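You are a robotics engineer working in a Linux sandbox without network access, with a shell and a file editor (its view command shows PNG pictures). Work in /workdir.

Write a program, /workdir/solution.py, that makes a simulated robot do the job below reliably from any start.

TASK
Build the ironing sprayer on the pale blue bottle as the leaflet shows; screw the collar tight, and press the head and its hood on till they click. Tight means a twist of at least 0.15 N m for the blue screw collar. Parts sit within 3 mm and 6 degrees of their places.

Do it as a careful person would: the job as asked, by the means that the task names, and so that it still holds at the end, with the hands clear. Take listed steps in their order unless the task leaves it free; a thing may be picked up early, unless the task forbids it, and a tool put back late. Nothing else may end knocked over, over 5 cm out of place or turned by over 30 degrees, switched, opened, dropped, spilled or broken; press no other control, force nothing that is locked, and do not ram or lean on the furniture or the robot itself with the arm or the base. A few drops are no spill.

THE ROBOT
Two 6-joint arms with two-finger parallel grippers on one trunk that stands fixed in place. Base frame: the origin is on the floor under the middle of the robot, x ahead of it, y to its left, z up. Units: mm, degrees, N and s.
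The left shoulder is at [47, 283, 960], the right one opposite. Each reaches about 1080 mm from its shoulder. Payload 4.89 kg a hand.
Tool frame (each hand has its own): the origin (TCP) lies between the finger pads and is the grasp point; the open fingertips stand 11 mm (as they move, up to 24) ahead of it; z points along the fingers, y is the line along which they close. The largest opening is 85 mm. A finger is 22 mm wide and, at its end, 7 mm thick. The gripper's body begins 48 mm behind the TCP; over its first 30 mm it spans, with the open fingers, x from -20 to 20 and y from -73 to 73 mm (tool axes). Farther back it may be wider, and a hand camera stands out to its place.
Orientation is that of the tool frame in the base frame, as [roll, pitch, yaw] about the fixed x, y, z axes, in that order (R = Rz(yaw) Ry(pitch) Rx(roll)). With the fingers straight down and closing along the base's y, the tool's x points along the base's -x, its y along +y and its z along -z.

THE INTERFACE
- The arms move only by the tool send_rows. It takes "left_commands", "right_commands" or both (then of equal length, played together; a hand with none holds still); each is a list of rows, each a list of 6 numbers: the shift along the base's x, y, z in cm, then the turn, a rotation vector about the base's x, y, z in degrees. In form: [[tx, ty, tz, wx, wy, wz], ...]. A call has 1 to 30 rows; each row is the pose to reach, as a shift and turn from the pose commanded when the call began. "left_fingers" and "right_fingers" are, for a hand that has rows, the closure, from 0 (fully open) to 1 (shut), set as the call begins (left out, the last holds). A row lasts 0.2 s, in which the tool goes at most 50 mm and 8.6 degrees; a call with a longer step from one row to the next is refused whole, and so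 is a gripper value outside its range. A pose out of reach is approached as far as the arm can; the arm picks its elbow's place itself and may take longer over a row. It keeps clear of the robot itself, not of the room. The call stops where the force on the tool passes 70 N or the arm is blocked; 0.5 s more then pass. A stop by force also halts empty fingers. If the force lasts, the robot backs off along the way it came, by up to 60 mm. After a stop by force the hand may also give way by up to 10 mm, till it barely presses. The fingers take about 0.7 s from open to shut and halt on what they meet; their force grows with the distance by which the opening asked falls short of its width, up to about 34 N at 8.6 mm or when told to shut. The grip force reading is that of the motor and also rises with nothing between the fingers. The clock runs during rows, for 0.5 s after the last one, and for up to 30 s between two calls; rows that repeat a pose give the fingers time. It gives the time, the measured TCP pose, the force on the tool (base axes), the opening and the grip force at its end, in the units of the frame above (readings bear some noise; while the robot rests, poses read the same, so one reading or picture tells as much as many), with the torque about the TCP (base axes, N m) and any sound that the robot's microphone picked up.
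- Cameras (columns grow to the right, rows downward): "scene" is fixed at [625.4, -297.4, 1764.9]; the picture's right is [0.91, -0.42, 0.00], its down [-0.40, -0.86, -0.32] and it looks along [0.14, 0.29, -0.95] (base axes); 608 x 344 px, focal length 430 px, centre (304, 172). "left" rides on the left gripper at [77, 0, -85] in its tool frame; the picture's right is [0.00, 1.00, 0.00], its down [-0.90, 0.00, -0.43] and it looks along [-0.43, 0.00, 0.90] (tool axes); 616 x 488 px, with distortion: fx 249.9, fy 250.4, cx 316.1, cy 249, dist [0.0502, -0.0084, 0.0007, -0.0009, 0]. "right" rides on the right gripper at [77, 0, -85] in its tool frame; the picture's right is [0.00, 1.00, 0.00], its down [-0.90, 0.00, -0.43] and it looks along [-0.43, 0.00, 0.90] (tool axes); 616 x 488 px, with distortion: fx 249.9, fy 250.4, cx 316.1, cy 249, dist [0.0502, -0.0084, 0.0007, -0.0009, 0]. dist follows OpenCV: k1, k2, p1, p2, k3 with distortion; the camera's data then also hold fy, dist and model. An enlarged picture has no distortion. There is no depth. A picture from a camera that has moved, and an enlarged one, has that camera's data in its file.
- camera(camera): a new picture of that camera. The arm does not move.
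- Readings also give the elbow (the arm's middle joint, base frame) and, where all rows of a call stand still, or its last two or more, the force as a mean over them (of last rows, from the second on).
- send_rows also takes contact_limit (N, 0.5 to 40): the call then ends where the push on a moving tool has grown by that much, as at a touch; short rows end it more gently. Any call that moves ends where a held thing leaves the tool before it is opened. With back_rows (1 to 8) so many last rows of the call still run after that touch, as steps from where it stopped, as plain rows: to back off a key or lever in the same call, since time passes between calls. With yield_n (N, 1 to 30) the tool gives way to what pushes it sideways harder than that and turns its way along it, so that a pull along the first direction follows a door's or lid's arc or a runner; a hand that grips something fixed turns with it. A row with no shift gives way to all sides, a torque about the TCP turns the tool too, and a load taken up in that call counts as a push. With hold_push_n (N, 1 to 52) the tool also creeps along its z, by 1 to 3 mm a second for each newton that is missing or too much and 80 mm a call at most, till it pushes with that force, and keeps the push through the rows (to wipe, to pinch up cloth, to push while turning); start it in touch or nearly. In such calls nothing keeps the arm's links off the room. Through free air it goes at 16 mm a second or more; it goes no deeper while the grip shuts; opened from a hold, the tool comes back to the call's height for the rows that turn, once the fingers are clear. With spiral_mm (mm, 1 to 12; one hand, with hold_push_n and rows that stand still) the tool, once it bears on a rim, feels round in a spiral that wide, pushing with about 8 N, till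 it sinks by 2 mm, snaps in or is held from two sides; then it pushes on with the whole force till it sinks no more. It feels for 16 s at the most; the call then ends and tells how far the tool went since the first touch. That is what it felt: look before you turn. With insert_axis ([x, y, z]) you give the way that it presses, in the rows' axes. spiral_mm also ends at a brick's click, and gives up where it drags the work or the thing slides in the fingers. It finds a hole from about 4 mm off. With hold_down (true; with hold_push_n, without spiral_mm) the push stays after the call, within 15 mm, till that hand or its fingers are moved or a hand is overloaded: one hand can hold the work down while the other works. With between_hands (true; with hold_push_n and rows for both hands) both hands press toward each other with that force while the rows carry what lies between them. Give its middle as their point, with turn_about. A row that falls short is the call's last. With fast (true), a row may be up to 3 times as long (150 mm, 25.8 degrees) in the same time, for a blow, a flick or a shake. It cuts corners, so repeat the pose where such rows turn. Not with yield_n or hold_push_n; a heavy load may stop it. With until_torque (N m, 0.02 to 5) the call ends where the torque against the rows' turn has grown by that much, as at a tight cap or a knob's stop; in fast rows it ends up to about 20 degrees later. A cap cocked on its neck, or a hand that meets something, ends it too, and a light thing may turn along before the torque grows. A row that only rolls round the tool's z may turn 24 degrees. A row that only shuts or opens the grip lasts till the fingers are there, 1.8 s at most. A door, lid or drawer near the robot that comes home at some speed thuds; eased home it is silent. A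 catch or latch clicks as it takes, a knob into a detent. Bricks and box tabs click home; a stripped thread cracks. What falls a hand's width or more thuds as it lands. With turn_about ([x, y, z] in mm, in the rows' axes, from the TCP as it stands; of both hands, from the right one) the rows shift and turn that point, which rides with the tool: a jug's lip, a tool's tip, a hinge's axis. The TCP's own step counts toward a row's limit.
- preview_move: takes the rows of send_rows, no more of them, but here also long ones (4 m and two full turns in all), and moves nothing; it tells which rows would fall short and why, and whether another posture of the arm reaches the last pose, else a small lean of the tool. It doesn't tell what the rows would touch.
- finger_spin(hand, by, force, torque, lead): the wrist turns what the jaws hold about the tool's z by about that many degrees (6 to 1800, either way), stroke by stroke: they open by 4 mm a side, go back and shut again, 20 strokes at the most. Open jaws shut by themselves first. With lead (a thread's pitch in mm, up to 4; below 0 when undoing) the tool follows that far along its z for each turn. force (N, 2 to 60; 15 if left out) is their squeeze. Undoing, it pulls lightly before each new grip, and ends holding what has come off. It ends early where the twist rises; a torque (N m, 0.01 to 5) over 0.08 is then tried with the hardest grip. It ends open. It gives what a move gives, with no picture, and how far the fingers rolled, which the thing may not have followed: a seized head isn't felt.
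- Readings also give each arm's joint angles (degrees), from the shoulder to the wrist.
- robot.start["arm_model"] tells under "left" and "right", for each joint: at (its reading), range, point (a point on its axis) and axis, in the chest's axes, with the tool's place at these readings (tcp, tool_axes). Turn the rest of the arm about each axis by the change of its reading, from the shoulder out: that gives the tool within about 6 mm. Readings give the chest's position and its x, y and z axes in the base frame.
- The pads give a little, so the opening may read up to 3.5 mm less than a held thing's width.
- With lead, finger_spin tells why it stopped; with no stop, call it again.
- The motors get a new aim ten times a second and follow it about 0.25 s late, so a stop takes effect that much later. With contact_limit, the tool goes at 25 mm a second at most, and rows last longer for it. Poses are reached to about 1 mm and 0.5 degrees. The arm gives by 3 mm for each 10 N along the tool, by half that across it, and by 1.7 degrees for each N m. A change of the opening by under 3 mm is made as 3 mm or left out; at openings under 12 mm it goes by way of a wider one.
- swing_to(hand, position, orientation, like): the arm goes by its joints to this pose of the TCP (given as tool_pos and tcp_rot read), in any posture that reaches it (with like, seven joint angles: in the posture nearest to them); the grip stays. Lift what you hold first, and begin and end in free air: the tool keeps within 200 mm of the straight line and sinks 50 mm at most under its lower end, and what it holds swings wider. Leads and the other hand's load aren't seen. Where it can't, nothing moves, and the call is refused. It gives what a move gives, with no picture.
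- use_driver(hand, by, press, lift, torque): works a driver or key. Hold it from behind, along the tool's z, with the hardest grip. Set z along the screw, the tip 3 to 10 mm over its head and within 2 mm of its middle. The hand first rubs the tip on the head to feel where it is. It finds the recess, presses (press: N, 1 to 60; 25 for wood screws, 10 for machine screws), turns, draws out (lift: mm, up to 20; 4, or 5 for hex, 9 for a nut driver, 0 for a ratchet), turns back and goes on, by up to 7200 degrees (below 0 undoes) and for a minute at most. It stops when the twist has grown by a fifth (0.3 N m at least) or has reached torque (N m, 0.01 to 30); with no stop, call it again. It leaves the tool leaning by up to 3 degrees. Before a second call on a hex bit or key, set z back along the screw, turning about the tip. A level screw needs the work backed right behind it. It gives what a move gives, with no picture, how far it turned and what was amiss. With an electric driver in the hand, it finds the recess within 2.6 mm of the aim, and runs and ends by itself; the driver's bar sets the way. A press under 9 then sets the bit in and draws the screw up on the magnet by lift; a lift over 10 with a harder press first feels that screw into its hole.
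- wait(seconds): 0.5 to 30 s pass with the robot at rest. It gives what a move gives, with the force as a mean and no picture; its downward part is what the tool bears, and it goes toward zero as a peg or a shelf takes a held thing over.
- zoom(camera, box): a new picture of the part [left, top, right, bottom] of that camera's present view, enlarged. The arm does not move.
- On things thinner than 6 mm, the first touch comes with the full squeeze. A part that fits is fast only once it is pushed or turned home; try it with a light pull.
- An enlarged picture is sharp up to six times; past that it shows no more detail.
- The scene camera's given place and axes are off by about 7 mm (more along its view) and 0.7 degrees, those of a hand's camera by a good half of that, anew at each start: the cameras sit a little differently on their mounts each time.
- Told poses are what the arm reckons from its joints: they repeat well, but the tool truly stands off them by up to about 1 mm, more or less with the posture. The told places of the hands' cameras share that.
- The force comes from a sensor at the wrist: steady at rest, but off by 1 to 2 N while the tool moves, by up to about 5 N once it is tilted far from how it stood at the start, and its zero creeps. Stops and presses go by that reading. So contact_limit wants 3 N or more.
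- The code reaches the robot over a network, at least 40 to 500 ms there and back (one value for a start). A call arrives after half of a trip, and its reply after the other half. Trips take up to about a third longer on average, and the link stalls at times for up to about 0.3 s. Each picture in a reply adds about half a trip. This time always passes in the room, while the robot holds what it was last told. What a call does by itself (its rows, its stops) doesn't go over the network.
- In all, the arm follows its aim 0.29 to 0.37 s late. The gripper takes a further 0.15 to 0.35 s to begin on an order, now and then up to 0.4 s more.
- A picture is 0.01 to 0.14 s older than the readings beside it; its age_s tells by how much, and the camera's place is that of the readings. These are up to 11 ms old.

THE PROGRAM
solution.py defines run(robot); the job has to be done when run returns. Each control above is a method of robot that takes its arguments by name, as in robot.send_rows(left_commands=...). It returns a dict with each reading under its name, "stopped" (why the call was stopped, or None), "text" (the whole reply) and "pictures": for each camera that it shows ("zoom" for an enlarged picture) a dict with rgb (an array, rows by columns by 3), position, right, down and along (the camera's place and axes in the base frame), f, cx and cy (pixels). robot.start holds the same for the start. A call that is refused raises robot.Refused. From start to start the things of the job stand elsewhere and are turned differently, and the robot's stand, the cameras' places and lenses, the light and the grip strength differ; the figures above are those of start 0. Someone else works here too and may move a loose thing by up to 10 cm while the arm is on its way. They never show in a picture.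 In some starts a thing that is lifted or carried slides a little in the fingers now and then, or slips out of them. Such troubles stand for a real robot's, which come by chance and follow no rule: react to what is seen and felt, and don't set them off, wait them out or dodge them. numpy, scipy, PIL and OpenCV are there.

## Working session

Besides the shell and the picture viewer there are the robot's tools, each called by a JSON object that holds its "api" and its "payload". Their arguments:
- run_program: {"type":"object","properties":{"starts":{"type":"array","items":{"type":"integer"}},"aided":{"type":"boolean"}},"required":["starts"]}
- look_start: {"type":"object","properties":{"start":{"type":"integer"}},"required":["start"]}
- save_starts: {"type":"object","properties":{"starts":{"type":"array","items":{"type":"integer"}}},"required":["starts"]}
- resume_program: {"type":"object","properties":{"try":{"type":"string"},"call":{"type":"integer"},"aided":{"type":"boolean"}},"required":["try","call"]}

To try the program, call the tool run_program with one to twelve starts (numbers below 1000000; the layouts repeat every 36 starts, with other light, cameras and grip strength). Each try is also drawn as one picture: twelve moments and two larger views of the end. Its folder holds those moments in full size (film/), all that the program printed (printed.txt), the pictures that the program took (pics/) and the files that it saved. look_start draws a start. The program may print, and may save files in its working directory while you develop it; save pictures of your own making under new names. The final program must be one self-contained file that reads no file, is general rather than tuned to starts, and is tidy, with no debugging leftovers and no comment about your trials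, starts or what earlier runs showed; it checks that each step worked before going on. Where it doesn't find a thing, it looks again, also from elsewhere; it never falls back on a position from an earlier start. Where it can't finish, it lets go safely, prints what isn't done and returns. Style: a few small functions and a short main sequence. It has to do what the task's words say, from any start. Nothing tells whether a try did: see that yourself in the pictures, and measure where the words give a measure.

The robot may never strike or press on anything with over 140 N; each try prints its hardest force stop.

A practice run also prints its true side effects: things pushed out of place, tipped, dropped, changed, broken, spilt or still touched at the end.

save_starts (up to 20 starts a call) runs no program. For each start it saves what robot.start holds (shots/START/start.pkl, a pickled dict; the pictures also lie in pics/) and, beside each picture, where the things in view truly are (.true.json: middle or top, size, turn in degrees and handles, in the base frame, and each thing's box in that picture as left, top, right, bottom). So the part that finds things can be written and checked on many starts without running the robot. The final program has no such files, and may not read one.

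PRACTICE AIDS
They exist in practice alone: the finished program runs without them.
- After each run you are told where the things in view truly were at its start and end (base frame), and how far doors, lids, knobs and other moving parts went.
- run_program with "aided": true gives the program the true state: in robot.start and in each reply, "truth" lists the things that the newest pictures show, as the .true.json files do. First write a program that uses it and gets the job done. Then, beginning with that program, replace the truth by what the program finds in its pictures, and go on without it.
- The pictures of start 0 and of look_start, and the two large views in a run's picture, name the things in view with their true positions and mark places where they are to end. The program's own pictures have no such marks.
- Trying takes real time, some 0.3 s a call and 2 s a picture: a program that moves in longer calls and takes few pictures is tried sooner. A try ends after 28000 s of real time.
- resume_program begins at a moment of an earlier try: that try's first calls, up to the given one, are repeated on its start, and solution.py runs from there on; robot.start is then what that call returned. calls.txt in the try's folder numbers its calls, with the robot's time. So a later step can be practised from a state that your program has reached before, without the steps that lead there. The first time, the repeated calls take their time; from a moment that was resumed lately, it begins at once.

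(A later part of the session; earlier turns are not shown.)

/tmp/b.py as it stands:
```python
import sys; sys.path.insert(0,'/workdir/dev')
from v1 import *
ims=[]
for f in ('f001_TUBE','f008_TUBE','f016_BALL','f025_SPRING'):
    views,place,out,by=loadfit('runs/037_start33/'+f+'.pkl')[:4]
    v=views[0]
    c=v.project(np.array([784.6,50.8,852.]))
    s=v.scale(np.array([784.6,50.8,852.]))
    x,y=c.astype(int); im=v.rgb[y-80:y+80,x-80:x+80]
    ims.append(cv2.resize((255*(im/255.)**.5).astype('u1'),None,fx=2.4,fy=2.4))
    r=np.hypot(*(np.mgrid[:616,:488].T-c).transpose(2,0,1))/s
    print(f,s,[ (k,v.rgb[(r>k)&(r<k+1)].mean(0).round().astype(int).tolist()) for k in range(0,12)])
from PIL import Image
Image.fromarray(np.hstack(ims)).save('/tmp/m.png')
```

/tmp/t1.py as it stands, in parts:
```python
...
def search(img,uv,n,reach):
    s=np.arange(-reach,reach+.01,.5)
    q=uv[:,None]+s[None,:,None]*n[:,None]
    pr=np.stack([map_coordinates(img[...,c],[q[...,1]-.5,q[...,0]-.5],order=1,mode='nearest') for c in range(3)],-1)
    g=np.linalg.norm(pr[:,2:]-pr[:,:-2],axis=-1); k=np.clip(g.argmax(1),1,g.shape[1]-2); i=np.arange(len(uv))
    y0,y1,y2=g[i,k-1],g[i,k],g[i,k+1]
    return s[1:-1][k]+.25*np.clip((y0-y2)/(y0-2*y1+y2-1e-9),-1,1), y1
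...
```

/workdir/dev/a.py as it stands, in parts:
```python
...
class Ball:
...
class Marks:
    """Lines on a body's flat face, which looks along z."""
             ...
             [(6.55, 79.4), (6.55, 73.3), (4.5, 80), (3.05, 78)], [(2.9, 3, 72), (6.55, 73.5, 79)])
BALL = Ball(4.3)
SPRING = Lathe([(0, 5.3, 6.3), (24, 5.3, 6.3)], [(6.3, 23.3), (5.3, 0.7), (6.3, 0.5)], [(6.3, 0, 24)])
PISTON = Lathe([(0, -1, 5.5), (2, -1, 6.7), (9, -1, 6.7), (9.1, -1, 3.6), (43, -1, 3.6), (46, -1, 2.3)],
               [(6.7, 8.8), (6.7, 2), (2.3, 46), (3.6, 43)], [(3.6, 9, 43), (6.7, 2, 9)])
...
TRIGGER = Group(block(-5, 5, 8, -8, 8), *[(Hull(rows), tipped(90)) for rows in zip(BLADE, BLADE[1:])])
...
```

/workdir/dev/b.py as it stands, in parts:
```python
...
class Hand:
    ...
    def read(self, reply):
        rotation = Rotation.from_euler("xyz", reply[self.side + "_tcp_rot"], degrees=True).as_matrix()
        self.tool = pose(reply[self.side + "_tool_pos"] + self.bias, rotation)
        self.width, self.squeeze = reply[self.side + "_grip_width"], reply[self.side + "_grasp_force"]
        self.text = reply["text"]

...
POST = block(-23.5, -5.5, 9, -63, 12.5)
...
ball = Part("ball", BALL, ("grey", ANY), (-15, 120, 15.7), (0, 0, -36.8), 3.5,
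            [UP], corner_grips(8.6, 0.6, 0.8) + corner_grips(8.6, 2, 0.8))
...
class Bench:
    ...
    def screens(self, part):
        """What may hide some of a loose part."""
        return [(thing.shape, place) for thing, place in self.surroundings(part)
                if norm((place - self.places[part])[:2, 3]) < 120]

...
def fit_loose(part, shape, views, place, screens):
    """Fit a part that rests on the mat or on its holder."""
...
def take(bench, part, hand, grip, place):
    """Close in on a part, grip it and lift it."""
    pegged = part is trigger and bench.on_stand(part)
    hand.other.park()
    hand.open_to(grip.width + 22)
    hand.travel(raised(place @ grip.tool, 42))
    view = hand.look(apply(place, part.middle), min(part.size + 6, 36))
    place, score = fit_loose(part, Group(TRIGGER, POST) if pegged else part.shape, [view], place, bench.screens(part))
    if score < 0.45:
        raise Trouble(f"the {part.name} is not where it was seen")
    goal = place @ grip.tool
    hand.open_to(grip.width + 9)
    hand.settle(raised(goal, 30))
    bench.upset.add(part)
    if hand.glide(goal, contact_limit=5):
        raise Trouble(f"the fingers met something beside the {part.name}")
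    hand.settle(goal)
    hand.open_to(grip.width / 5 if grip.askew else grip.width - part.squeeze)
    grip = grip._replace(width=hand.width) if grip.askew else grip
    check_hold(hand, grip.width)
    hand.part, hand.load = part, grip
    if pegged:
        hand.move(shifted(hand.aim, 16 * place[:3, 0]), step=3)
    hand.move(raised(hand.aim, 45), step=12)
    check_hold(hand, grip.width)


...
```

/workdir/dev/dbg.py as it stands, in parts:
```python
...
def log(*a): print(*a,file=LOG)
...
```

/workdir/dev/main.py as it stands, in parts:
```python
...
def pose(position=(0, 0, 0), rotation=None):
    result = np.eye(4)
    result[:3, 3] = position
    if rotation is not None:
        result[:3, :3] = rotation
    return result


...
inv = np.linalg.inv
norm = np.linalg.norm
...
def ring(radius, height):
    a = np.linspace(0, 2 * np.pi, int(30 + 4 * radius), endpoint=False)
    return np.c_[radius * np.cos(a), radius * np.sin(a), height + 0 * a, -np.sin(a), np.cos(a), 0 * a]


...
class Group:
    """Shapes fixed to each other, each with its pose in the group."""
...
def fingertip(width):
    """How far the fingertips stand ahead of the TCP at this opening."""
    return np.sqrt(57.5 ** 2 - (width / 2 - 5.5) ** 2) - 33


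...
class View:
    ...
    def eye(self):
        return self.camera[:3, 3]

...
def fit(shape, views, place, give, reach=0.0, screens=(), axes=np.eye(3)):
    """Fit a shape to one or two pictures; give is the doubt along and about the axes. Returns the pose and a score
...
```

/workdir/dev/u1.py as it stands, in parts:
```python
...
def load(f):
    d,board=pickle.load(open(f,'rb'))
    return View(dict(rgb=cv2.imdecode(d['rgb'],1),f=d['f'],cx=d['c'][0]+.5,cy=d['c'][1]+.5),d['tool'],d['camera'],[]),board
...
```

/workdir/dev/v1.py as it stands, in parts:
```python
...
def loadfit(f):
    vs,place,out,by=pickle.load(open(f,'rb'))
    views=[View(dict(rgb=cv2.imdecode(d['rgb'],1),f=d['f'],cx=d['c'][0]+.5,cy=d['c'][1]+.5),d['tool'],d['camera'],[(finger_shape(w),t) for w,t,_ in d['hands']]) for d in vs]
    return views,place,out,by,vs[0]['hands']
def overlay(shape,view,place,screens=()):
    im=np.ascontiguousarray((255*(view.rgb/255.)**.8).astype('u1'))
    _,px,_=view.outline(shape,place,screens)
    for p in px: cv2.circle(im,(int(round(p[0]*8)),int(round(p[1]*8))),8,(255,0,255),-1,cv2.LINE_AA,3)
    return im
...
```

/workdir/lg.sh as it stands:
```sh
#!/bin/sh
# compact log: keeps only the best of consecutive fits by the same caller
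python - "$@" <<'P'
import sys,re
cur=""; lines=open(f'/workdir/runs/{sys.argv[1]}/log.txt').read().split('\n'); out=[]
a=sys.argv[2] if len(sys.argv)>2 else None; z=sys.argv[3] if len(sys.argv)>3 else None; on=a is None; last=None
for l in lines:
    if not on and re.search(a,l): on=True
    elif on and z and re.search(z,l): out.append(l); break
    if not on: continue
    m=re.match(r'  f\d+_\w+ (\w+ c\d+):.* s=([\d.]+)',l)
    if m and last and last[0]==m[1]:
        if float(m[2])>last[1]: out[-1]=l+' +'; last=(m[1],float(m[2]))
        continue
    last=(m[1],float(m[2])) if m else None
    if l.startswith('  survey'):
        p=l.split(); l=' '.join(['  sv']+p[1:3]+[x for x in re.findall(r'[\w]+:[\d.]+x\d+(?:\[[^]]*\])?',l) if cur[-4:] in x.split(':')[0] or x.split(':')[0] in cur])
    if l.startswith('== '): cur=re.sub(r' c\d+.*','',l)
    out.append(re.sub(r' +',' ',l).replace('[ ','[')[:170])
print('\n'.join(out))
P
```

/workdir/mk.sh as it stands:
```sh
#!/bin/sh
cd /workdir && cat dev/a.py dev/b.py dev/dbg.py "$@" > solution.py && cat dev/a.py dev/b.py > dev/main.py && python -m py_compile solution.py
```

View /tmp/m.png

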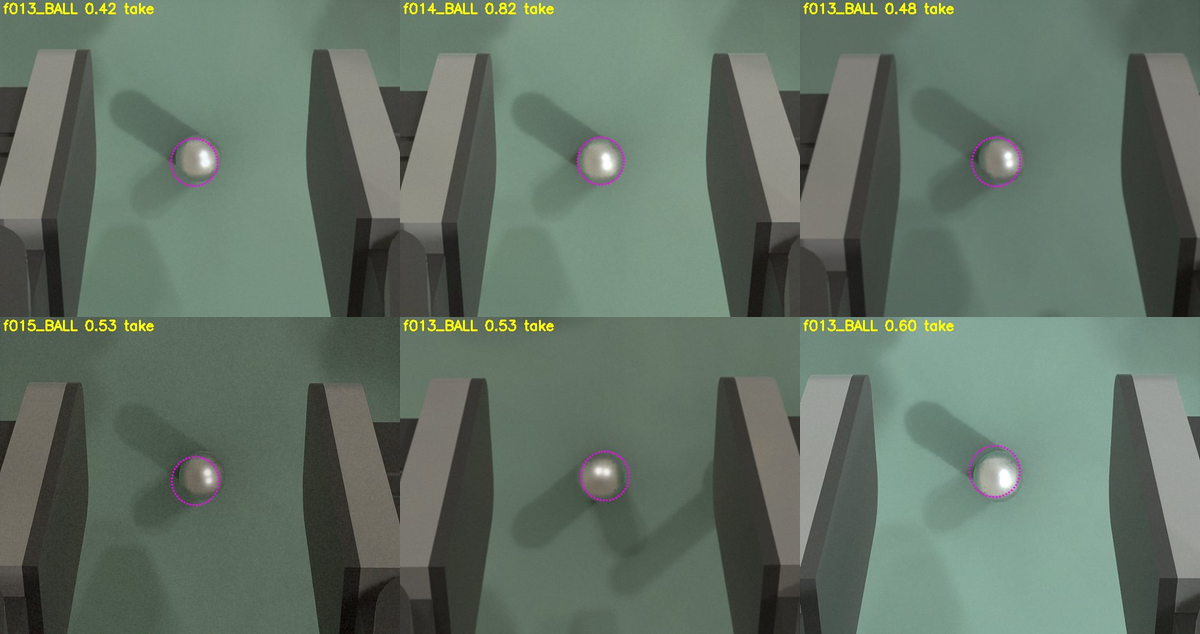

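```bash
cd /workdir; cat > dev/c6.py <<'P'
from v1 import *
import re
class B2(Ball):
    def __init__(s,radii): s.radius=4.3; s.radii=radii
    def edges(s,eye):
        facing=Rotation.align_vectors([eye-[0,0,s.radius]],[[0,0,1]])[0].as_matrix()
        o=np.vstack([ring(r,np.sqrt(s.radius**2-r*r)) for r in (s.radii if eye[2]>.95*norm(eye) else s.radii[:1])])
        return np.c_[o[:,:3]@facing.T+[0,0,s.radius],o[:,3:]@facing.T]
V={'one':B2([4.3]),'two3.3':B2([4.3,3.3])}
R={k:[] for k in V}; ims=[]
for lg in sorted(glob.glob('runs/05[012]*/log.txt')):
    t=open(lg).read(); m=re.search(r'== lower_in ball.*?(f\d+_grp) measure_held',t,re.S)
    if not m: continue
    views,place,out,by,hands=loadfit(lg.replace('log.txt',m[1]+'.pkl')); w,tool,load=hands[0]
    pads=pose([0,0,fingertip(w)-5]); held=inv(load@pads)
    for k,sh in V.items():
        g=Group((sh,held)); p,s=fit(g,views,place,[2,.3,2,0,0,0],7,(),tool[:3,:3]); R[k].append([*(inv(place)@p)[:3,3],s])
        if k=='two3.3': ims.append(cv2.resize(overlay(g,views[0],p)[174:314,238:378],(200,200)))
for k,r in R.items():
    r=np.array(r); print(k,len(r),'mean',r[:,:3].mean(0),'sd',r[:,:3].std(0),'max',norm(r[:,:3],axis=1).max().round(2),'score',np.sort(r[:,3])[:5],np.median(r[:,3]).round(2))
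Image.fromarray(np.vstack([np.hstack(ims[i:i+6]) for i in (0,6)])).save('/tmp/m.png')
P
python dev/c6.py
```

```text
one 34 mean [-0.2  -0.06 -0.04] sd [0.81 0.22 0.88] max 3.1 score [0.6  0.62 0.64 0.65 0.68] 0.91
two3.3 34 mean [-0.3  -0.02  0.02] sd [1.2  0.31 1.01] max 6.12 score [0.43 0.52 0.61 0.64 0.64] 0.78
```

View /tmp/m.png

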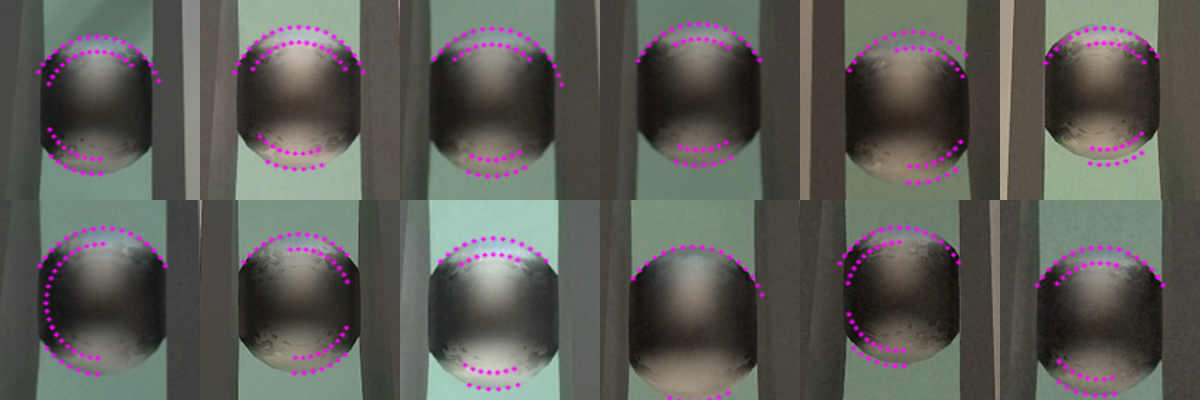

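```bash
cd /workdir; sed -i "s/^V={.*/V={'two3.3':B2([4.3,3.3]),'marks':Group(BALL,Marks(ring(3.3,7.1))),'marks3.4':Group(BALL,Marks(ring(3.4,7.0)))}/; /^Image/d" dev/c5.py; python dev/c5.py
python - <<'P'
s=open('dev/a.py').read()
s=s.replace("BALL = Ball(4.3)\n","BALL = Ball(4.3)\nGLEAM = Marks(ring(3.3, 7.1))  # Seen from above, the ball mirrors the mat outside this ring and the ceiling inside it.\n")
open('dev/a.py','w').write(s)
s=open('dev/b.py').read()
old="""    place, score = fit_loose(part, Group(TRIGGER, POST) if pegged else part.shape, [view], place, bench.screens(part))
"""
new="""    shape = Group(TRIGGER, POST) if pegged else Group(BALL, GLEAM) if part is ball else part.shape
    place, score = fit_loose(part, shape, [view], place, bench.screens(part))
"""
assert old in s
open('dev/b.py','w').write(s.replace(old,new))
P
./mk.sh; cat dev/a.py dev/b.py | awk 'length($0)>120{print NR": "length($0)}'; for r in 051_start94; do ./lg.sh $r 'DROP bush' | head -50; done
```

```text
two3.3 53 mean [ 0.06 -0.01] sd [0.47 0.39] max 2.63 score [0.55 0.63 0.64 0.65 0.67] 0.77
marks 53 mean [ 0.1  -0.06] sd [0.52 0.41] max 2.71 score [0.55 0.57 0.57 0.62 0.62] 0.73
marks3.4 53 mean [ 0.08 -0.05] sd [0.5  0.43] max 2.63 score [0.54 0.54 0.57 0.57 0.61] 0.72
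[ 1.15  1.85 12.61 14.61]
@@ DROP bush row 3/10 at [-119.92 -110.51 118.06]
 [344 send_rows t=721.2] heard: thud
 T yellow guide bush [674.0, 38.0, 771.0] -91.0 48 [756.0, 787.0]
!! lower_in c348: dropped on purpose
@@ trouble dropped on purpose
== stand_back c348 609s
== lower_in bush c355 618s
 sv 16 right bush:0.90x1[-105, -114]
== reposition bush c357 622s
 take bush right [] w=27.0 yaw=4 lean=20 room=5
  f044_BUSH take c360: [675.3   39.83 774.07] d=[-4.6   2.38 -0.12] up=[-55.63  -8.37] yaw=-171.4 s=0.35 +
!! reposition c360: the bush is not where it was seen
!! lower_in c360: the bush is not where it was seen
@@ trouble the bush is not where it was seen
== stand_back c360 634s
== lower_in bush c366 646s
 sv 17 right bush:0.89x1[-105, -114]
== reposition bush c368 650s
 take bush right [] w=27.0 yaw=4 lean=20 room=5
  f050_BUSH take c371: [675.51  38.65 774.18] d=[-4.44  1.77 -0.01] up=[-56.15  -1.21] yaw=-178.9 s=0.37 +
!! reposition c371: the bush is not where it was seen
!! lower_in c371: the bush is not where it was seen
@@ trouble the bush is not where it was seen
== stand_back c371 661s
== lower_in bush c377 672s
 sv 18 right bush:0.89x1[-105, -114]
== reposition bush c379 676s
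 take bush right [] w=27.0 yaw=4 lean=20 room=5
  f054_BUSH take c382: [675.76  39.47 774.12] d=[-3.99  1.73 -0.07] up=[-55.95  -5.81] yaw=-173.8 s=0.38 +
!! reposition c382: the bush is not where it was seen
!! lower_in c382: the bush is not where it was seen
@@ trouble the bush is not where it was seen
== stand_back c382 687s
@@ FAILED put on the bush c388
== stand_back c388 697s
== lower_in collar c394 703s
 sv 19 right collar:0.90x1[-69, -165]
 take collar right [0] w=35.8 yaw=-138 lean=35 room=8
 f058_COLLAR take c400: [714. -13.7 761.97] d=[-1.26 0.86 0. ] up=[0. 0.] yaw=41.8 s=0.71
 f059_grp find_axis c414: [785.97 150.1 886.97] d=[0.8 -0.44 0. ] up=[0. 0.] yaw=-0.2 s=0.85
 f060_grp measure_held c416: d=[-0.26 0.26 0.48] r=[-0.26 -0.12 -0.14] s=0.93
 f061_COLLAR seen_on_neck c425: [785.9 149.87 885.58] d=[0.72 -0.68 -1.39] up=[-0.22 0.32] yaw=-0.2 s=0.85
== screw_collar collar c425 769s
 f062_COLLAR collar_height c431: [786.44 150.13 885.98] d=[1.27 -0.42 -0.98] up=[-0.03 -0.24] yaw=-0.2 s=0.77
 f063_COLLAR collar_height c448: [785.83 150.33 883.87] d=[0.66 -0.22 0.13] up=[-0.27 -0.27] yaw=-0.2 s=0.79
 [454 send_rows t=975.8] stopped in row 14 (left hand): the torque grew by the amount asked; the commanded pose is now the measured one
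 f064_COLLAR collar_height c455: [786.06 150.37 883.1 ] d=[0.89 -0.18 -0.01] up=[0.02 -0.36] yaw=-0.2 s=0.84
 f065_COLLAR collar_height c466: [786.32 150.84 881.81] d=[1.14 0.3 0.21] up=[-0.13 -0.38] yaw=-0.2 s=0.85
 f066_COLLAR collar_height c481: [786.15 150.86 879.67] d=[0.98 0.32 0.11] up=[-0.28 -0.28] yaw=-0.2 s=0.80
 f067_COLLAR collar_height c496: [786.35 150.88 877.36] d=[1.18 0.34 -0.1 ] up=[-0.07 -0.49] yaw=-0.2 s=0.79
```

```bash
cd /workdir; cp dev/a.py dev/a_v7.py; cp dev/b.py dev/b_v7.py; ./mk.sh dev/x5.py; python dev/dry.py 12 | tail -3
```

```text
     bottle 6 screw_collar<collar<build<build
     bottle 9 line_up<press_head<head<build
     bottle 9 handle_head<set_straight<square_up<build
```

{"api": "run_program", "payload": {"starts": [192,193,194,195,196,197,198,199,200,201,202,203], "aided": true}}

```text
start 192: the program ran to its end; ended at 1913 s after 855 calls; force stops 0; side effects: none; picture: runs/060_start192/film.png
truly, at the start (base frame, mm): black neck seal middle [765.0, 260.0, 774.0], turned -90.0 degrees; white pump barrel middle [730.0, 200.0, 788.0], turned 1.0 degrees; long dip tube middle [765.0, 390.0, 802.0], turned -90.0 degrees; steel return spring middle [831.0, 212.0, 774.0], turned 132.0 degrees; green pump piston middle [787.0, 114.0, 785.0], turned -145.0 degrees; yellow guide bush middle [765.0, 40.0, 774.0], turned -90.0 degrees; blue trigger middle [875.0, 31.0, 806.0], turned -90.0 degrees; red spray nozzle middle [875.0, -55.0, 784.0], turned -90.0 degrees; blue screw collar middle [747.0, -9.0, 773.0], turned 159.0 degrees; white spray head middle [765.0, -109.0, 789.0], turned -90.0 degrees; blue head hood middle [836.0, -190.0, 773.0], turned -154.0 degrees; pale blue sprayer bottle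 middle [885.0, 150.0, 824.0], turned -90.0 degrees; sprayer work board middle [840.0, 150.0, 794.0], turned -90.0 degrees
truly, at the end (base frame, mm): black neck seal middle [885.0, 151.0, 885.0], turned -62.0 degrees; white pump barrel middle [885.0, 151.0, 867.0], turned 9.0 degrees; long dip tube middle [885.0, 151.0, 813.0], turned -115.0 degrees; steel return spring middle [885.0, 151.0, 865.0], turned 159.0 degrees; green pump piston middle [885.0, 151.0, 900.0], turned -113.0 degrees; yellow guide bush middle [885.0, 151.0, 892.0], turned -101.0 degrees; blue trigger middle [886.0, 176.0, 911.0], turned -92.0 degrees; red spray nozzle middle [886.0, 187.0, 930.0], turned -91.0 degrees; blue screw collar middle [885.0, 150.0, 888.0], turned 31.0 degrees; white spray head middle [885.0, 162.0, 926.0], turned -92.0 degrees; blue head hood middle [885.0, 147.0, 934.0], turned -92.0 degrees
truly, parts that move: top left built-in cupboard drawer slides from 0 (shut) to 353 (open) mm: 0 at the start, 0 to 0 on the way, 0 at the end; left built-in cupboard door turns from 0 (shut) to 108 (open) degrees: 0 at the start, 0 to 0 on the way, 0 at the end
The sprayer is built.

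start 193: the program ran to its end; ended at 1726 s after 856 calls; force stops 0; side effects: none; picture: runs/060_start193/film.png
truly, at the start (base frame, mm): black neck seal middle [715.0, 260.0, 774.0], turned -90.0 degrees; white pump barrel middle [672.0, 204.0, 788.0], turned 68.0 degrees; long dip tube middle [715.0, 390.0, 802.0], turned -90.0 degrees; steel valve ball middle [820.0, 270.0, 782.0], turned -90.0 degrees; steel return spring middle [847.0, 297.0, 774.0], turned -54.0 degrees; green pump piston middle [768.0, 280.0, 785.0], turned 178.0 degrees; yellow guide bush middle [715.0, 40.0, 774.0], turned -90.0 degrees; blue trigger middle [825.0, 31.0, 806.0], turned -90.0 degrees; red spray nozzle middle [825.0, -55.0, 784.0], turned -90.0 degrees; blue screw collar middle [768.0, -40.0, 773.0], turned 156.0 degrees; white spray head middle [715.0, -109.0, 789.0], turned -90.0 degrees; blue head hood middle [763.0, -153.0, 773.0], turned 108.0 degrees; pale blue sprayer bottle middle [835.0, 150.0, 824.0], turned -90.0 degrees; sprayer work board middle [790.0, 150.0, 794.0], turned -90.0 degrees
truly, at the end (base frame, mm): black neck seal middle [835.0, 150.0, 885.0], turned -80.0 degrees; white pump barrel middle [835.0, 150.0, 867.0], turned -90.0 degrees; long dip tube middle [835.0, 150.0, 813.0], turned -109.0 degrees; steel valve ball middle [835.0, 150.0, 854.0], turned 48.0 degrees; steel return spring middle [835.0, 150.0, 865.0], turned -42.0 degrees; green pump piston middle [835.0, 150.0, 900.0], turned -164.0 degrees; yellow guide bush middle [835.0, 150.0, 892.0], turned -90.0 degrees; blue trigger middle [836.0, 176.0, 912.0], turned -91.0 degrees; red spray nozzle middle [836.0, 186.0, 931.0], turned -91.0 degrees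; blue screw collar middle [835.0, 150.0, 888.0], turned 148.0 degrees; white spray head middle [835.0, 162.0, 927.0], turned -91.0 degrees; blue head hood middle [835.0, 146.0, 934.0], turned -91.0 degrees
truly, parts that move: top left built-in cupboard drawer slides from 0 (shut) to 353 (open) mm: 0 at the start, 0 to 0 on the way, 0 at the end; left built-in cupboard door turns from 0 (shut) to 108 (open) degrees: 0 at the start, 0 to 0 on the way, 0 at the end
The sprayer is built.

start 194: the program ran to its end; ended at 2182 s after 1001 calls; force stops 0; side effects: sp nozzle is still touched; sp hood is still touched; picture: runs/060_start194/film.png
truly, at the start (base frame, mm): black neck seal middle [765.0, 110.0, 774.0], turned -90.0 degrees; white pump barrel middle [767.0, -57.0, 788.0], turned -131.0 degrees; long dip tube middle [765.0, 240.0, 802.0], turned -90.0 degrees; steel return spring middle [829.0, 91.0, 774.0], turned -149.0 degrees; green pump piston middle [870.0, 250.0, 785.0], turned -90.0 degrees; yellow guide bush middle [765.0, -110.0, 774.0], turned -90.0 degrees; blue trigger middle [875.0, -119.0, 806.0], turned -90.0 degrees; red spray nozzle middle [875.0, -205.0, 784.0], turned -90.0 degrees; blue screw collar middle [853.0, -361.0, 773.0], turned -150.0 degrees; white spray head middle [765.0, -259.0, 789.0], turned -90.0 degrees; blue head hood middle [805.0, -179.0, 773.0], turned 12.0 degrees
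truly, at the end (base frame, mm): black neck seal middle [884.0, 0.0, 885.0], turned -90.0 degrees; white pump barrel middle [884.0, 0.0, 867.0], turned -133.0 degrees; long dip tube middle [884.0, -1.0, 813.0], turned -117.0 degrees; steel return spring middle [885.0, 0.0, 865.0], turned -136.0 degrees; green pump piston middle [885.0, -1.0, 900.0], turned -97.0 degrees; yellow guide bush middle [758.0, 544.0, 754.0], turned -26.0 degrees; blue trigger middle [886.0, 25.0, 912.0], turned -91.0 degrees; red spray nozzle middle [885.0, 34.0, 932.0], turned -91.0 degrees; blue screw collar middle [885.0, 0.0, 885.0], turned -140.0 degrees; white spray head middle [885.0, 10.0, 927.0], turned -91.0 degrees; blue head hood middle [885.0, -5.0, 934.0], turned -91.0 degrees; pale blue sprayer bottle middle [885.0, 0.0, 824.0], turned -90.0 degrees; sprayer work board middle [840.0, 0.0, 794.0], turned -90.0 degrees; sprayer leaflet middle [1210.0, 0.0, 883.0], turned -90.0 degrees
truly, parts that move: top left built-in cupboard drawer slides from 0 (shut) to 353 (open) mm: 0 at the start, 0 to 0 on the way, 0 at the end; left built-in cupboard door turns from 0 (shut) to 108 (open) degrees: 0 at the start, 0 to 0 on the way, 0 at the end
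FAILED screw the collar tight
                        ^^^^^^^^^^^^^^^^^^^^^^^^^^^^^^^^^^^^
RuntimeError: too many calls

start 195: the program ran to its end; ended at 1873 s after 850 calls; force stops 0; side effects: none; picture: runs/060_start195/film.png
truly, at the start (base frame, mm): black neck seal middle [765.0, 110.0, 774.0], turned -90.0 degrees; white pump barrel middle [745.0, 10.0, 788.0], turned 96.0 degrees; long dip tube middle [765.0, 240.0, 802.0], turned -90.0 degrees; steel return spring middle [787.0, 66.0, 774.0], turned 153.0 degrees; green pump piston middle [857.0, 51.0, 785.0], turned -135.0 degrees; yellow guide bush middle [765.0, -110.0, 774.0], turned -90.0 degrees; blue trigger middle [875.0, -119.0, 806.0], turned -90.0 degrees; red spray nozzle middle [875.0, -205.0, 784.0], turned -90.0 degrees; blue screw collar middle [869.0, -348.0, 773.0], turned -134.0 degrees; white spray head middle [765.0, -259.0, 789.0], turned -90.0 degrees; blue head hood middle [780.0, -166.0, 773.0], turned 26.0 degrees
truly, at the end (base frame, mm): black neck seal middle [884.0, 1.0, 885.0], turned -89.0 degrees; white pump barrel middle [884.0, 1.0, 867.0], turned 98.0 degrees; long dip tube middle [885.0, 0.0, 813.0], turned -99.0 degrees; steel return spring middle [884.0, 1.0, 865.0], turned 141.0 degrees; green pump piston middle [885.0, 1.0, 900.0], turned -95.0 degrees; yellow guide bush middle [885.0, 1.0, 892.0], turned -111.0 degrees; blue trigger middle [885.0, 27.0, 911.0], turned -91.0 degrees; red spray nozzle middle [886.0, 38.0, 931.0], turned -91.0 degrees; blue screw collar middle [885.0, 0.0, 888.0], turned -123.0 degrees; white spray head middle [885.0, 13.0, 927.0], turned -91.0 degrees; blue head hood middle [885.0, -2.0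, 934.0], turned -91.0 degrees
truly, parts that move: top left built-in cupboard drawer slides from 0 (shut) to 353 (open) mm: 0 at the start, 0 to 0 on the way, 0 at the end; left built-in cupboard door turns from 0 (shut) to 108 (open) degrees: 0 at the start, 0 to 0 on the way, 0 at the end
The sprayer is built.

start 196: the program ran to its end; ended at 2201 s after 957 calls; force stops 0; side effects: none; picture: runs/060_start196/film.png
truly, at the start (base frame, mm): black neck seal middle [765.0, 110.0, 774.0], turned -90.0 degrees; white pump barrel middle [679.0, -53.0, 788.0], turned -114.0 degrees; long dip tube middle [765.0, 240.0, 802.0], turned -90.0 degrees; steel valve ball middle [870.0, 120.0, 782.0], turned -90.0 degrees; steel return spring middle [807.0, 76.0, 774.0], turned -96.0 degrees; green pump piston middle [838.0, 80.0, 785.0], turned -104.0 degrees; yellow guide bush middle [765.0, -110.0, 774.0], turned -90.0 degrees; blue trigger middle [875.0, -119.0, 806.0], turned -90.0 degrees; red spray nozzle middle [875.0, -205.0, 784.0], turned -90.0 degrees; blue screw collar middle [750.0, -168.0, 773.0], turned 149.0 degrees; white spray head middle [765.0, -259.0, 789.0], turned -90.0 degrees; blue head hood middle [880.0, -326.0, 773.0], turned -119.0 degrees
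truly, at the end (base frame, mm): black neck seal middle [885.0, 0.0, 885.0], turned -86.0 degrees; white pump barrel middle [885.0, 0.0, 867.0], turned -133.0 degrees; long dip tube middle [885.0, 0.0, 813.0], turned -106.0 degrees; green pump piston middle [885.0, 0.0, 900.0], turned -100.0 degrees; yellow guide bush middle [885.0, 0.0, 892.0], turned -101.0 degrees; blue trigger middle [885.0, 26.0, 912.0], turned -91.0 degrees; red spray nozzle middle [885.0, 35.0, 931.0], turned -91.0 degrees; blue screw collar middle [885.0, 0.0, 888.0], turned 102.0 degrees; white spray head middle [885.0, 11.0, 927.0], turned -91.0 degrees; blue head hood middle [885.0, -5.0, 934.0], turned -91.0 degrees
truly, parts that move: top left built-in cupboard drawer slides from 0 (shut) to 353 (open) mm: 0 at the start, 0 to 0 on the way, 0 at the end; left built-in cupboard door turns from 0 (shut) to 108 (open) degrees: 0 at the start, 0 to 0 on the way, 0 at the end
The sprayer is built.

start 197: the program ran to its end; ended at 1857 s after 880 calls; force stops 0; side effects: none; picture: runs/060_start197/film.png
truly, at the start (base frame, mm): black neck seal middle [815.0, 160.0, 774.0], turned -90.0 degrees; white pump barrel middle [773.0, 16.0, 788.0], turned 120.0 degrees; long dip tube middle [815.0, 290.0, 802.0], turned -90.0 degrees; steel return spring middle [846.0, 116.0, 774.0], turned 74.0 degrees; green pump piston middle [878.0, 55.0, 785.0], turned -168.0 degrees; yellow guide bush middle [815.0, -60.0, 774.0], turned -90.0 degrees; blue trigger middle [925.0, -69.0, 806.0], turned -90.0 degrees; red spray nozzle middle [925.0, -155.0, 784.0], turned -90.0 degrees; blue screw collar middle [791.0, -116.0, 773.0], turned -78.0 degrees; white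 spray head middle [815.0, -209.0, 789.0], turned -90.0 degrees; blue head hood middle [956.0, -304.0, 773.0], turned -31.0 degrees
truly, at the end (base frame, mm): black neck seal middle [936.0, 50.0, 885.0], turned -5.0 degrees; white pump barrel middle [936.0, 50.0, 867.0], turned 85.0 degrees; long dip tube middle [936.0, 51.0, 813.0], turned -74.0 degrees; steel return spring middle [936.0, 51.0, 865.0], turned 88.0 degrees; green pump piston middle [936.0, 51.0, 900.0], turned -156.0 degrees; yellow guide bush middle [936.0, 50.0, 892.0], turned -95.0 degrees; blue trigger middle [937.0, 76.0, 911.0], turned -92.0 degrees; red spray nozzle middle [937.0, 86.0, 931.0], turned -92.0 degrees; blue screw collar middle [935.0, 50.0, 888.0], turned -85.0 degrees; white spray head middle [936.0, 62.0, 927.0], turned -92.0 degrees; blue head hood middle [935.0, 46.0, 934.0], turned -92.0 degrees
truly, parts that move: top left built-in cupboard drawer slides from 0 (shut) to 353 (open) mm: 0 at the start, 0 to 0 on the way, 0 at the end; left built-in cupboard door turns from 0 (shut) to 108 (open) degrees: 0 at the start, 0 to 0 on the way, 0 at the end
The sprayer is built.

start 198: the program ran to its end; ended at 2028 s after 1001 calls; force stops 0; side effects: sp hood on the floor; picture: runs/060_start198/film.png
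truly, at the start (base frame, mm): black neck seal middle [765.0, 210.0, 774.0], turned -90.0 degrees; white pump barrel middle [765.0, 275.0, 788.0], turned -90.0 degrees; long dip tube middle [765.0, 340.0, 802.0], turned -90.0 degrees; steel return spring middle [831.0, 34.0, 774.0], turned 37.0 degrees; green pump piston middle [803.0, 39.0, 785.0], turned -2.0 degrees; yellow guide bush middle [765.0, -10.0, 774.0], turned -90.0 degrees; blue trigger middle [875.0, -19.0, 806.0], turned -90.0 degrees; red spray nozzle middle [875.0, -105.0, 784.0], turned -90.0 degrees; blue screw collar middle [791.0, -247.0, 773.0], turned -47.0 degrees; white spray head middle [765.0, -159.0, 789.0], turned -90.0 degrees; blue head hood middle [756.0, -90.0, 773.0], turned -175.0 degrees
truly, at the end (base frame, mm): black neck seal middle [885.0, 100.0, 885.0], turned 58.0 degrees; white pump barrel middle [885.0, 100.0, 867.0], turned 111.0 degrees; long dip tube middle [885.0, 100.0, 813.0], turned -96.0 degrees; steel return spring middle [885.0, 100.0, 865.0], turned -35.0 degrees; green pump piston middle [885.0, 101.0, 900.0], turned -11.0 degrees; yellow guide bush middle [885.0, 100.0, 892.0], turned -99.0 degrees; blue trigger middle [904.0, 120.0, 911.0], turned -133.0 degrees; red spray nozzle middle [910.0, 127.0, 931.0], turned -133.0 degrees; blue screw collar middle [885.0, 100.0, 888.0], turned -49.0 degrees; white spray head middle [894.0, 109.0, 927.0], turned -133.0 degrees; blue head hood middle [329.0, -283.0, 11.0], turned 50.0 degrees
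truly, parts that move: top left built-in cupboard drawer slides from 0 (shut) to 353 (open) mm: 0 at the start, 0 to 0 on the way, 0 at the end; left built-in cupboard door turns from 0 (shut) to 108 (open) degrees: 0 at the start, 0 to 0 on the way, 0 at the end; right built-in cupboard door turns from 0 (shut) to 108 (open) degrees: 0 at the start, 0 to 0 on the way, 0 at the end
                        ^^^^^^^^^^^^^^^^^^^^^^^^^^^^^^^^^^^^
RuntimeError: too many calls

start 199: the program ran to its end; ended at 1769 s after 876 calls; force stops 0; side effects: none; picture: runs/060_start199/film.png
truly, at the start (base frame, mm): black neck seal middle [665.0, 210.0, 774.0], turned -90.0 degrees; white pump barrel middle [615.0, 233.0, 788.0], turned -28.0 degrees; long dip tube middle [665.0, 340.0, 802.0], turned -90.0 degrees; steel valve ball middle [770.0, 220.0, 782.0], turned -90.0 degrees; steel return spring middle [821.0, 173.0, 774.0], turned -75.0 degrees; green pump piston middle [814.0, 49.0, 785.0], turned -105.0 degrees; yellow guide bush middle [665.0, -10.0, 774.0], turned -90.0 degrees; blue trigger middle [775.0, -19.0, 806.0], turned -90.0 degrees; red spray nozzle middle [775.0, -105.0, 784.0], turned -90.0 degrees; blue screw collar middle [721.0, -136.0, 773.0], turned 124.0 degrees; white spray head middle [665.0, -159.0, 789.0], turned -90.0 degrees; blue head hood middle [641.0, -74.0, 773.0], turned 39.0 degrees; pale blue sprayer bottle middle [785.0, 100.0, 824.0], turned -90.0 degrees; sprayer work board middle [740.0, 100.0, 794.0], turned -90.0 degrees
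truly, at the end (base frame, mm): black neck seal middle [785.0, 100.0, 885.0], turned 30.0 degrees; white pump barrel middle [785.0, 100.0, 867.0], turned -30.0 degrees; long dip tube middle [785.0, 101.0, 813.0], turned -113.0 degrees; steel valve ball middle [785.0, 101.0, 854.0], turned 13.0 degrees; steel return spring middle [785.0, 101.0, 865.0], turned -159.0 degrees; green pump piston middle [785.0, 101.0, 900.0], turned -148.0 degrees; yellow guide bush middle [785.0, 100.0, 892.0], turned -114.0 degrees; blue trigger middle [786.0, 126.0, 912.0], turned -91.0 degrees; red spray nozzle middle [786.0, 136.0, 931.0], turned -91.0 degrees; blue screw collar middle [785.0, 100.0, 888.0], turned 127.0 degrees; white spray head middle [786.0, 112.0, 927.0], turned -91.0 degrees; blue head hood middle [785.0, 96.0, 934.0], turned -91.0 degrees
truly, parts that move: top left built-in cupboard drawer slides from 0 (shut) to 353 (open) mm: 0 at the start, 0 to 0 on the way, 0 at the end; left built-in cupboard door turns from 0 (shut) to 108 (open) degrees: 0 at the start, 0 to 0 on the way, 0 at the end
The sprayer is built.

start 200: the program ran to its end; ended at 1691 s after 865 calls; force stops 0; side effects: none; picture: runs/060_start200/film.png
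truly, at the start (base frame, mm): black neck seal middle [715.0, 260.0, 774.0], turned -90.0 degrees; white pump barrel middle [663.0, 138.0, 788.0], turned -144.0 degrees; long dip tube middle [715.0, 390.0, 802.0], turned -90.0 degrees; steel valve ball middle [820.0, 270.0, 782.0], turned -90.0 degrees; steel return spring middle [757.0, 224.0, 774.0], turned 43.0 degrees; green pump piston middle [761.0, 272.0, 785.0], turned 96.0 degrees; yellow guide bush middle [715.0, 40.0, 774.0], turned -90.0 degrees; blue trigger middle [825.0, 31.0, 806.0], turned -90.0 degrees; red spray nozzle middle [825.0, -55.0, 784.0], turned -90.0 degrees; blue screw collar middle [739.0, -178.0, 773.0], turned -79.0 degrees; white spray head middle [715.0, -109.0, 789.0], turned -90.0 degrees; blue head hood middle [797.0, -179.0, 773.0], turned -138.0 degrees; pale blue sprayer bottle middle [835.0, 150.0, 824.0], turned -90.0 degrees; sprayer work board middle [790.0, 150.0, 794.0], turned -90.0 degrees
truly, at the end (base frame, mm): black neck seal middle [835.0, 150.0, 885.0], turned -89.0 degrees; white pump barrel middle [835.0, 150.0, 867.0], turned -123.0 degrees; long dip tube middle [835.0, 150.0, 813.0], turned -90.0 degrees; steel return spring middle [835.0, 150.0, 865.0], turned 96.0 degrees; green pump piston middle [835.0, 150.0, 900.0], turned 126.0 degrees; yellow guide bush middle [835.0, 150.0, 892.0], turned -94.0 degrees; blue trigger middle [835.0, 176.0, 911.0], turned -91.0 degrees; red spray nozzle middle [836.0, 186.0, 931.0], turned -91.0 degrees; blue screw collar middle [835.0, 150.0, 888.0], turned -131.0 degrees; white spray head middle [836.0, 161.0, 927.0], turned -91.0 degrees; blue head hood middle [835.0, 146.0, 934.0], turned -91.0 degrees
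truly, parts that move: top left built-in cupboard drawer slides from 0 (shut) to 353 (open) mm: 0 at the start, 0 to 0 on the way, 0 at the end; left built-in cupboard door turns from 0 (shut) to 108 (open) degrees: 0 at the start, 0 to 0 on the way, 0 at the end
The sprayer is built.

start 201: the program ran to its end; ended at 1536 s after 829 calls; force stops 0; side effects: none; picture: runs/060_start201/film.png
truly, at the start (base frame, mm): black neck seal middle [715.0, 110.0, 774.0], turned -90.0 degrees; white pump barrel middle [658.0, 96.0, 788.0], turned 104.0 degrees; long dip tube middle [715.0, 240.0, 802.0], turned -90.0 degrees; steel return spring middle [855.0, 57.0, 774.0], turned 19.0 degrees; green pump piston middle [855.0, 133.0, 785.0], turned 167.0 degrees; yellow guide bush middle [715.0, -110.0, 774.0], turned -90.0 degrees; blue trigger middle [825.0, -119.0, 806.0], turned -90.0 degrees; red spray nozzle middle [825.0, -205.0, 784.0], turned -90.0 degrees; blue screw collar middle [817.0, -335.0, 773.0], turned 1.0 degrees; white spray head middle [715.0, -259.0, 789.0], turned -90.0 degrees; blue head hood middle [797.0, -281.0, 773.0], turned -113.0 degrees; pale blue sprayer bottle middle [835.0, 0.0, 824.0], turned -90.0 degrees; sprayer work board middle [790.0, 0.0, 794.0], turned -90.0 degrees
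truly, at the end (base frame, mm): black neck seal middle [835.0, 0.0, 885.0], turned -18.0 degrees; white pump barrel middle [835.0, 0.0, 867.0], turned 101.0 degrees; long dip tube middle [835.0, 0.0, 813.0], turned -50.0 degrees; steel return spring middle [835.0, 0.0, 865.0], turned 89.0 degrees; green pump piston middle [835.0, 0.0, 900.0], turned 163.0 degrees; yellow guide bush middle [835.0, 0.0, 892.0], turned 168.0 degrees; blue trigger middle [836.0, 26.0, 911.0], turned -91.0 degrees; red spray nozzle middle [836.0, 36.0, 931.0], turned -91.0 degrees; blue screw collar middle [835.0, 0.0, 888.0], turned -55.0 degrees; white spray head middle [835.0, 12.0, 927.0], turned -91.0 degrees; blue head hood middle [835.0, -4.0, 934.0], turned -91.0 degrees
truly, parts that move: top left built-in cupboard drawer slides from 0 (shut) to 353 (open) mm: 0 at the start, 0 to 0 on the way, 0 at the end; left built-in cupboard door turns from 0 (shut) to 108 (open) degrees: 0 at the start, 0 to 0 on the way, 0 at the end
The sprayer is built.

start 202: the program ran to its end; ended at 681 s after 317 calls; force stops 0; side effects: none; picture: runs/060_start202/film.png
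truly, at the start (base frame, mm): black neck seal middle [665.0, 260.0, 774.0], turned -90.0 degrees; white pump barrel middle [619.0, 191.0, 788.0], turned 112.0 degrees; long dip tube middle [665.0, 390.0, 802.0], turned -90.0 degrees; steel valve ball middle [770.0, 270.0, 782.0], turned -90.0 degrees; steel return spring middle [725.0, 81.0, 774.0], turned -97.0 degrees; green pump piston middle [811.0, 297.0, 785.0], turned -153.0 degrees; yellow guide bush middle [665.0, 40.0, 774.0], turned -90.0 degrees; blue trigger middle [775.0, 31.0, 806.0], turned -90.0 degrees; red spray nozzle middle [775.0, -55.0, 784.0], turned -90.0 degrees; blue screw collar middle [714.0, -14.0, 773.0], turned 22.0 degrees; white spray head middle [665.0, -109.0, 789.0], turned -90.0 degrees; blue head hood middle [724.0, -137.0, 773.0], turned -164.0 degrees; pale blue sprayer bottle middle [785.0, 150.0, 824.0], turned -90.0 degrees; sprayer work board middle [740.0, 150.0, 794.0], turned -90.0 degrees
truly, at the end (base frame, mm): black neck seal middle [698.0, 152.0, 766.0], turned 66.0 degrees; white pump barrel middle [785.0, 150.0, 864.0], turned 111.0 degrees; long dip tube middle [665.0, 390.0, 802.0], turned -90.0 degrees; steel valve ball middle [770.0, 270.0, 782.0], turned -90.0 degrees; steel return spring middle [725.0, 81.0, 774.0], turned -97.0 degrees; green pump piston middle [811.0, 297.0, 785.0], turned -154.0 degrees; yellow guide bush middle [665.0, 40.0, 774.0], turned -90.0 degrees; blue trigger middle [775.0, 31.0, 806.0], turned -90.0 degrees; red spray nozzle middle [775.0, -55.0, 784.0], turned -90.0 degrees; blue screw collar middle [714.0, -14.0, 773.0], turned 22.0 degrees; white spray head middle [665.0, -109.0, 789.0], turned -90.0 degrees;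 blue head hood middle [724.0, -137.0, 773.0], turned -164.0 degrees
truly, parts that move: top left built-in cupboard drawer slides from 0 (shut) to 353 (open) mm: 0 at the start, 0 to 0 on the way, 0 at the end
FAILED put on the seal
FAILED put on the barrel
Not done: put on the seal; put on the barrel

start 203: the program ran to its end; ended at 1772 s after 891 calls; force stops 0; side effects: none; picture: runs/060_start203/film.png
truly, at the start (base frame, mm): black neck seal middle [715.0, 210.0, 774.0], turned -90.0 degrees; white pump barrel middle [647.0, 165.0, 788.0], turned -23.0 degrees; long dip tube middle [715.0, 340.0, 802.0], turned -90.0 degrees; steel valve ball middle [820.0, 220.0, 782.0], turned -90.0 degrees; steel return spring middle [855.0, 225.0, 774.0], turned 12.0 degrees; green pump piston middle [769.0, 101.0, 785.0], turned -34.0 degrees; yellow guide bush middle [715.0, -10.0, 774.0], turned -90.0 degrees; blue trigger middle [825.0, -19.0, 806.0], turned -90.0 degrees; red spray nozzle middle [825.0, -105.0, 784.0], turned -90.0 degrees; blue screw collar middle [764.0, -259.0, 773.0], turned -60.0 degrees; white spray head middle [715.0, -159.0, 789.0], turned -90.0 degrees; blue head hood middle [801.0, -185.0, 773.0], turned 158.0 degrees
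truly, at the end (base frame, mm): black neck seal middle [835.0, 101.0, 885.0], turned -74.0 degrees; white pump barrel middle [835.0, 101.0, 867.0], turned -12.0 degrees; long dip tube middle [725.0, 305.0, 787.0], turned -87.0 degrees; steel return spring middle [835.0, 101.0, 857.0], turned 6.0 degrees; green pump piston middle [835.0, 101.0, 892.0], turned -26.0 degrees; yellow guide bush middle [835.0, 101.0, 892.0], turned -102.0 degrees; blue trigger middle [835.0, 126.0, 903.0], turned -91.0 degrees; red spray nozzle middle [835.0, 138.0, 922.0], turned -91.0 degrees; blue screw collar middle [835.0, 100.0, 888.0], turned -61.0 degrees; white spray head middle [835.0, 112.0, 918.0], turned -91.0 degrees; blue head hood middle [834.0, 97.0, 926.0], turned -91.0 degrees
truly, parts that move: top left built-in cupboard drawer slides from 0 (shut) to 353 (open) mm: 0 at the start, 0 to 0 on the way, 0 at the end; left built-in cupboard door turns from 0 (shut) to 108 (open) degrees: 0 at the start, 0 to 0 on the way, 0 at the end; right built-in cupboard door turns from 0 (shut) to 108 (open) degrees: 0 at the start, 0 to 0 on the way, 0 at the end
FAILED put on the dip tube
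FAILED put on the ball
Not done: put on the dip tube; put on the ball
```

```bash
cd /workdir; for r in 192 193 195 196 197 199 200 201; do echo "$r: $(grep '^@@' runs/060_start$r/log.txt | grep -v 'on purpose\|plan' | sed 's/@@ //; s/ row.*//; s/ c[0-9]*$//; s/OK.*after/ok/' | tr '\n' ';')"; done; echo; ./lg.sh 060_start194 'DROP bush' 'lower_in collar' | head -40; echo; ./lg.sh 060_start198 'DROP hood' | head -5; grep '^@@' runs/060_start198/log.txt | tail -8
```

```text
192: DROP barrel;ok 1;DROP collar;ok 1;DROP head;ok 1;DROP trigger;ok 1;trouble the hood is not where it was seen;ok 1;
193: DROP barrel;ok 1;DROP ball;ok 1;DROP nozzle;ok 1;DROP hood;ok 1;
195: DROP bush;ok 1;DROP collar;ok 1;DROP head;ok 1;DROP trigger;ok 1;
196: DROP barrel;ok 1;DROP ball;ok 1;DROP trigger;trouble stopped in;ok 2;DROP hood;ok 1;
197: DROP seal;ok 1;DROP barrel;ok 1;DROP head;ok 1;DROP hood;ok 1;
199: DROP spring;ok 1;DROP bush;ok 1;DROP trigger;trouble stopped in;ok 2;DROP hood;ok 1;
200: DROP ball;ok 1;DROP collar;ok 1;DROP head;trouble stopped in;trouble the head is not where it was seen;ok 3;DROP hood;ok 1;
201: DROP dip tube;ok 1;DROP bush;ok 1;DROP head;ok 1;DROP trigger;ok 1;

@@ DROP bush row 5/10 at [-120.2 -110.05 183.13]
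 [280 send_rows t=534.3] heard: thud
 T yellow guide bush [758.0, 544.0, 754.0] -26.0 0 [750.0, 758.0]
!! lower_in c284: dropped on purpose
@@ trouble dropped on purpose
== stand_back c284 490s
== lower_in bush c291 501s
 sv 11 right
 sv 12 left
 sv 13 right
 sv 14 left
 sv 15 right
 sv 16 left
 sv 17 right
 sv 18 left
 sv 19 right
 sv 20 left
== find_on_bottle bush c320 571s
 f038_BUSH find_on_bottle c326: [885.33 1.01 885.55] d=[-0.89 -0.01 -2.53] up=[-0.45 -0.67] yaw=0.0 s=0.74
@@ in place
@@ OK put on the bush after 1 c326
== lower_in collar c326 616s


@@ OK press on the head after 1 c636
@@ DROP nozzle row 3/13 at [ -10.07 -213.51  126.68]
@@ trouble dropped on purpose
@@ OK slide on the nozzle after 1 c841
@@ trouble the hood is not where it was seen
@@ trouble stopped in row 18 (right hand): the held thing left the tool; the commanded pose is now th
@@ trouble something fell
@@ trouble the hood is not where it was seen
```

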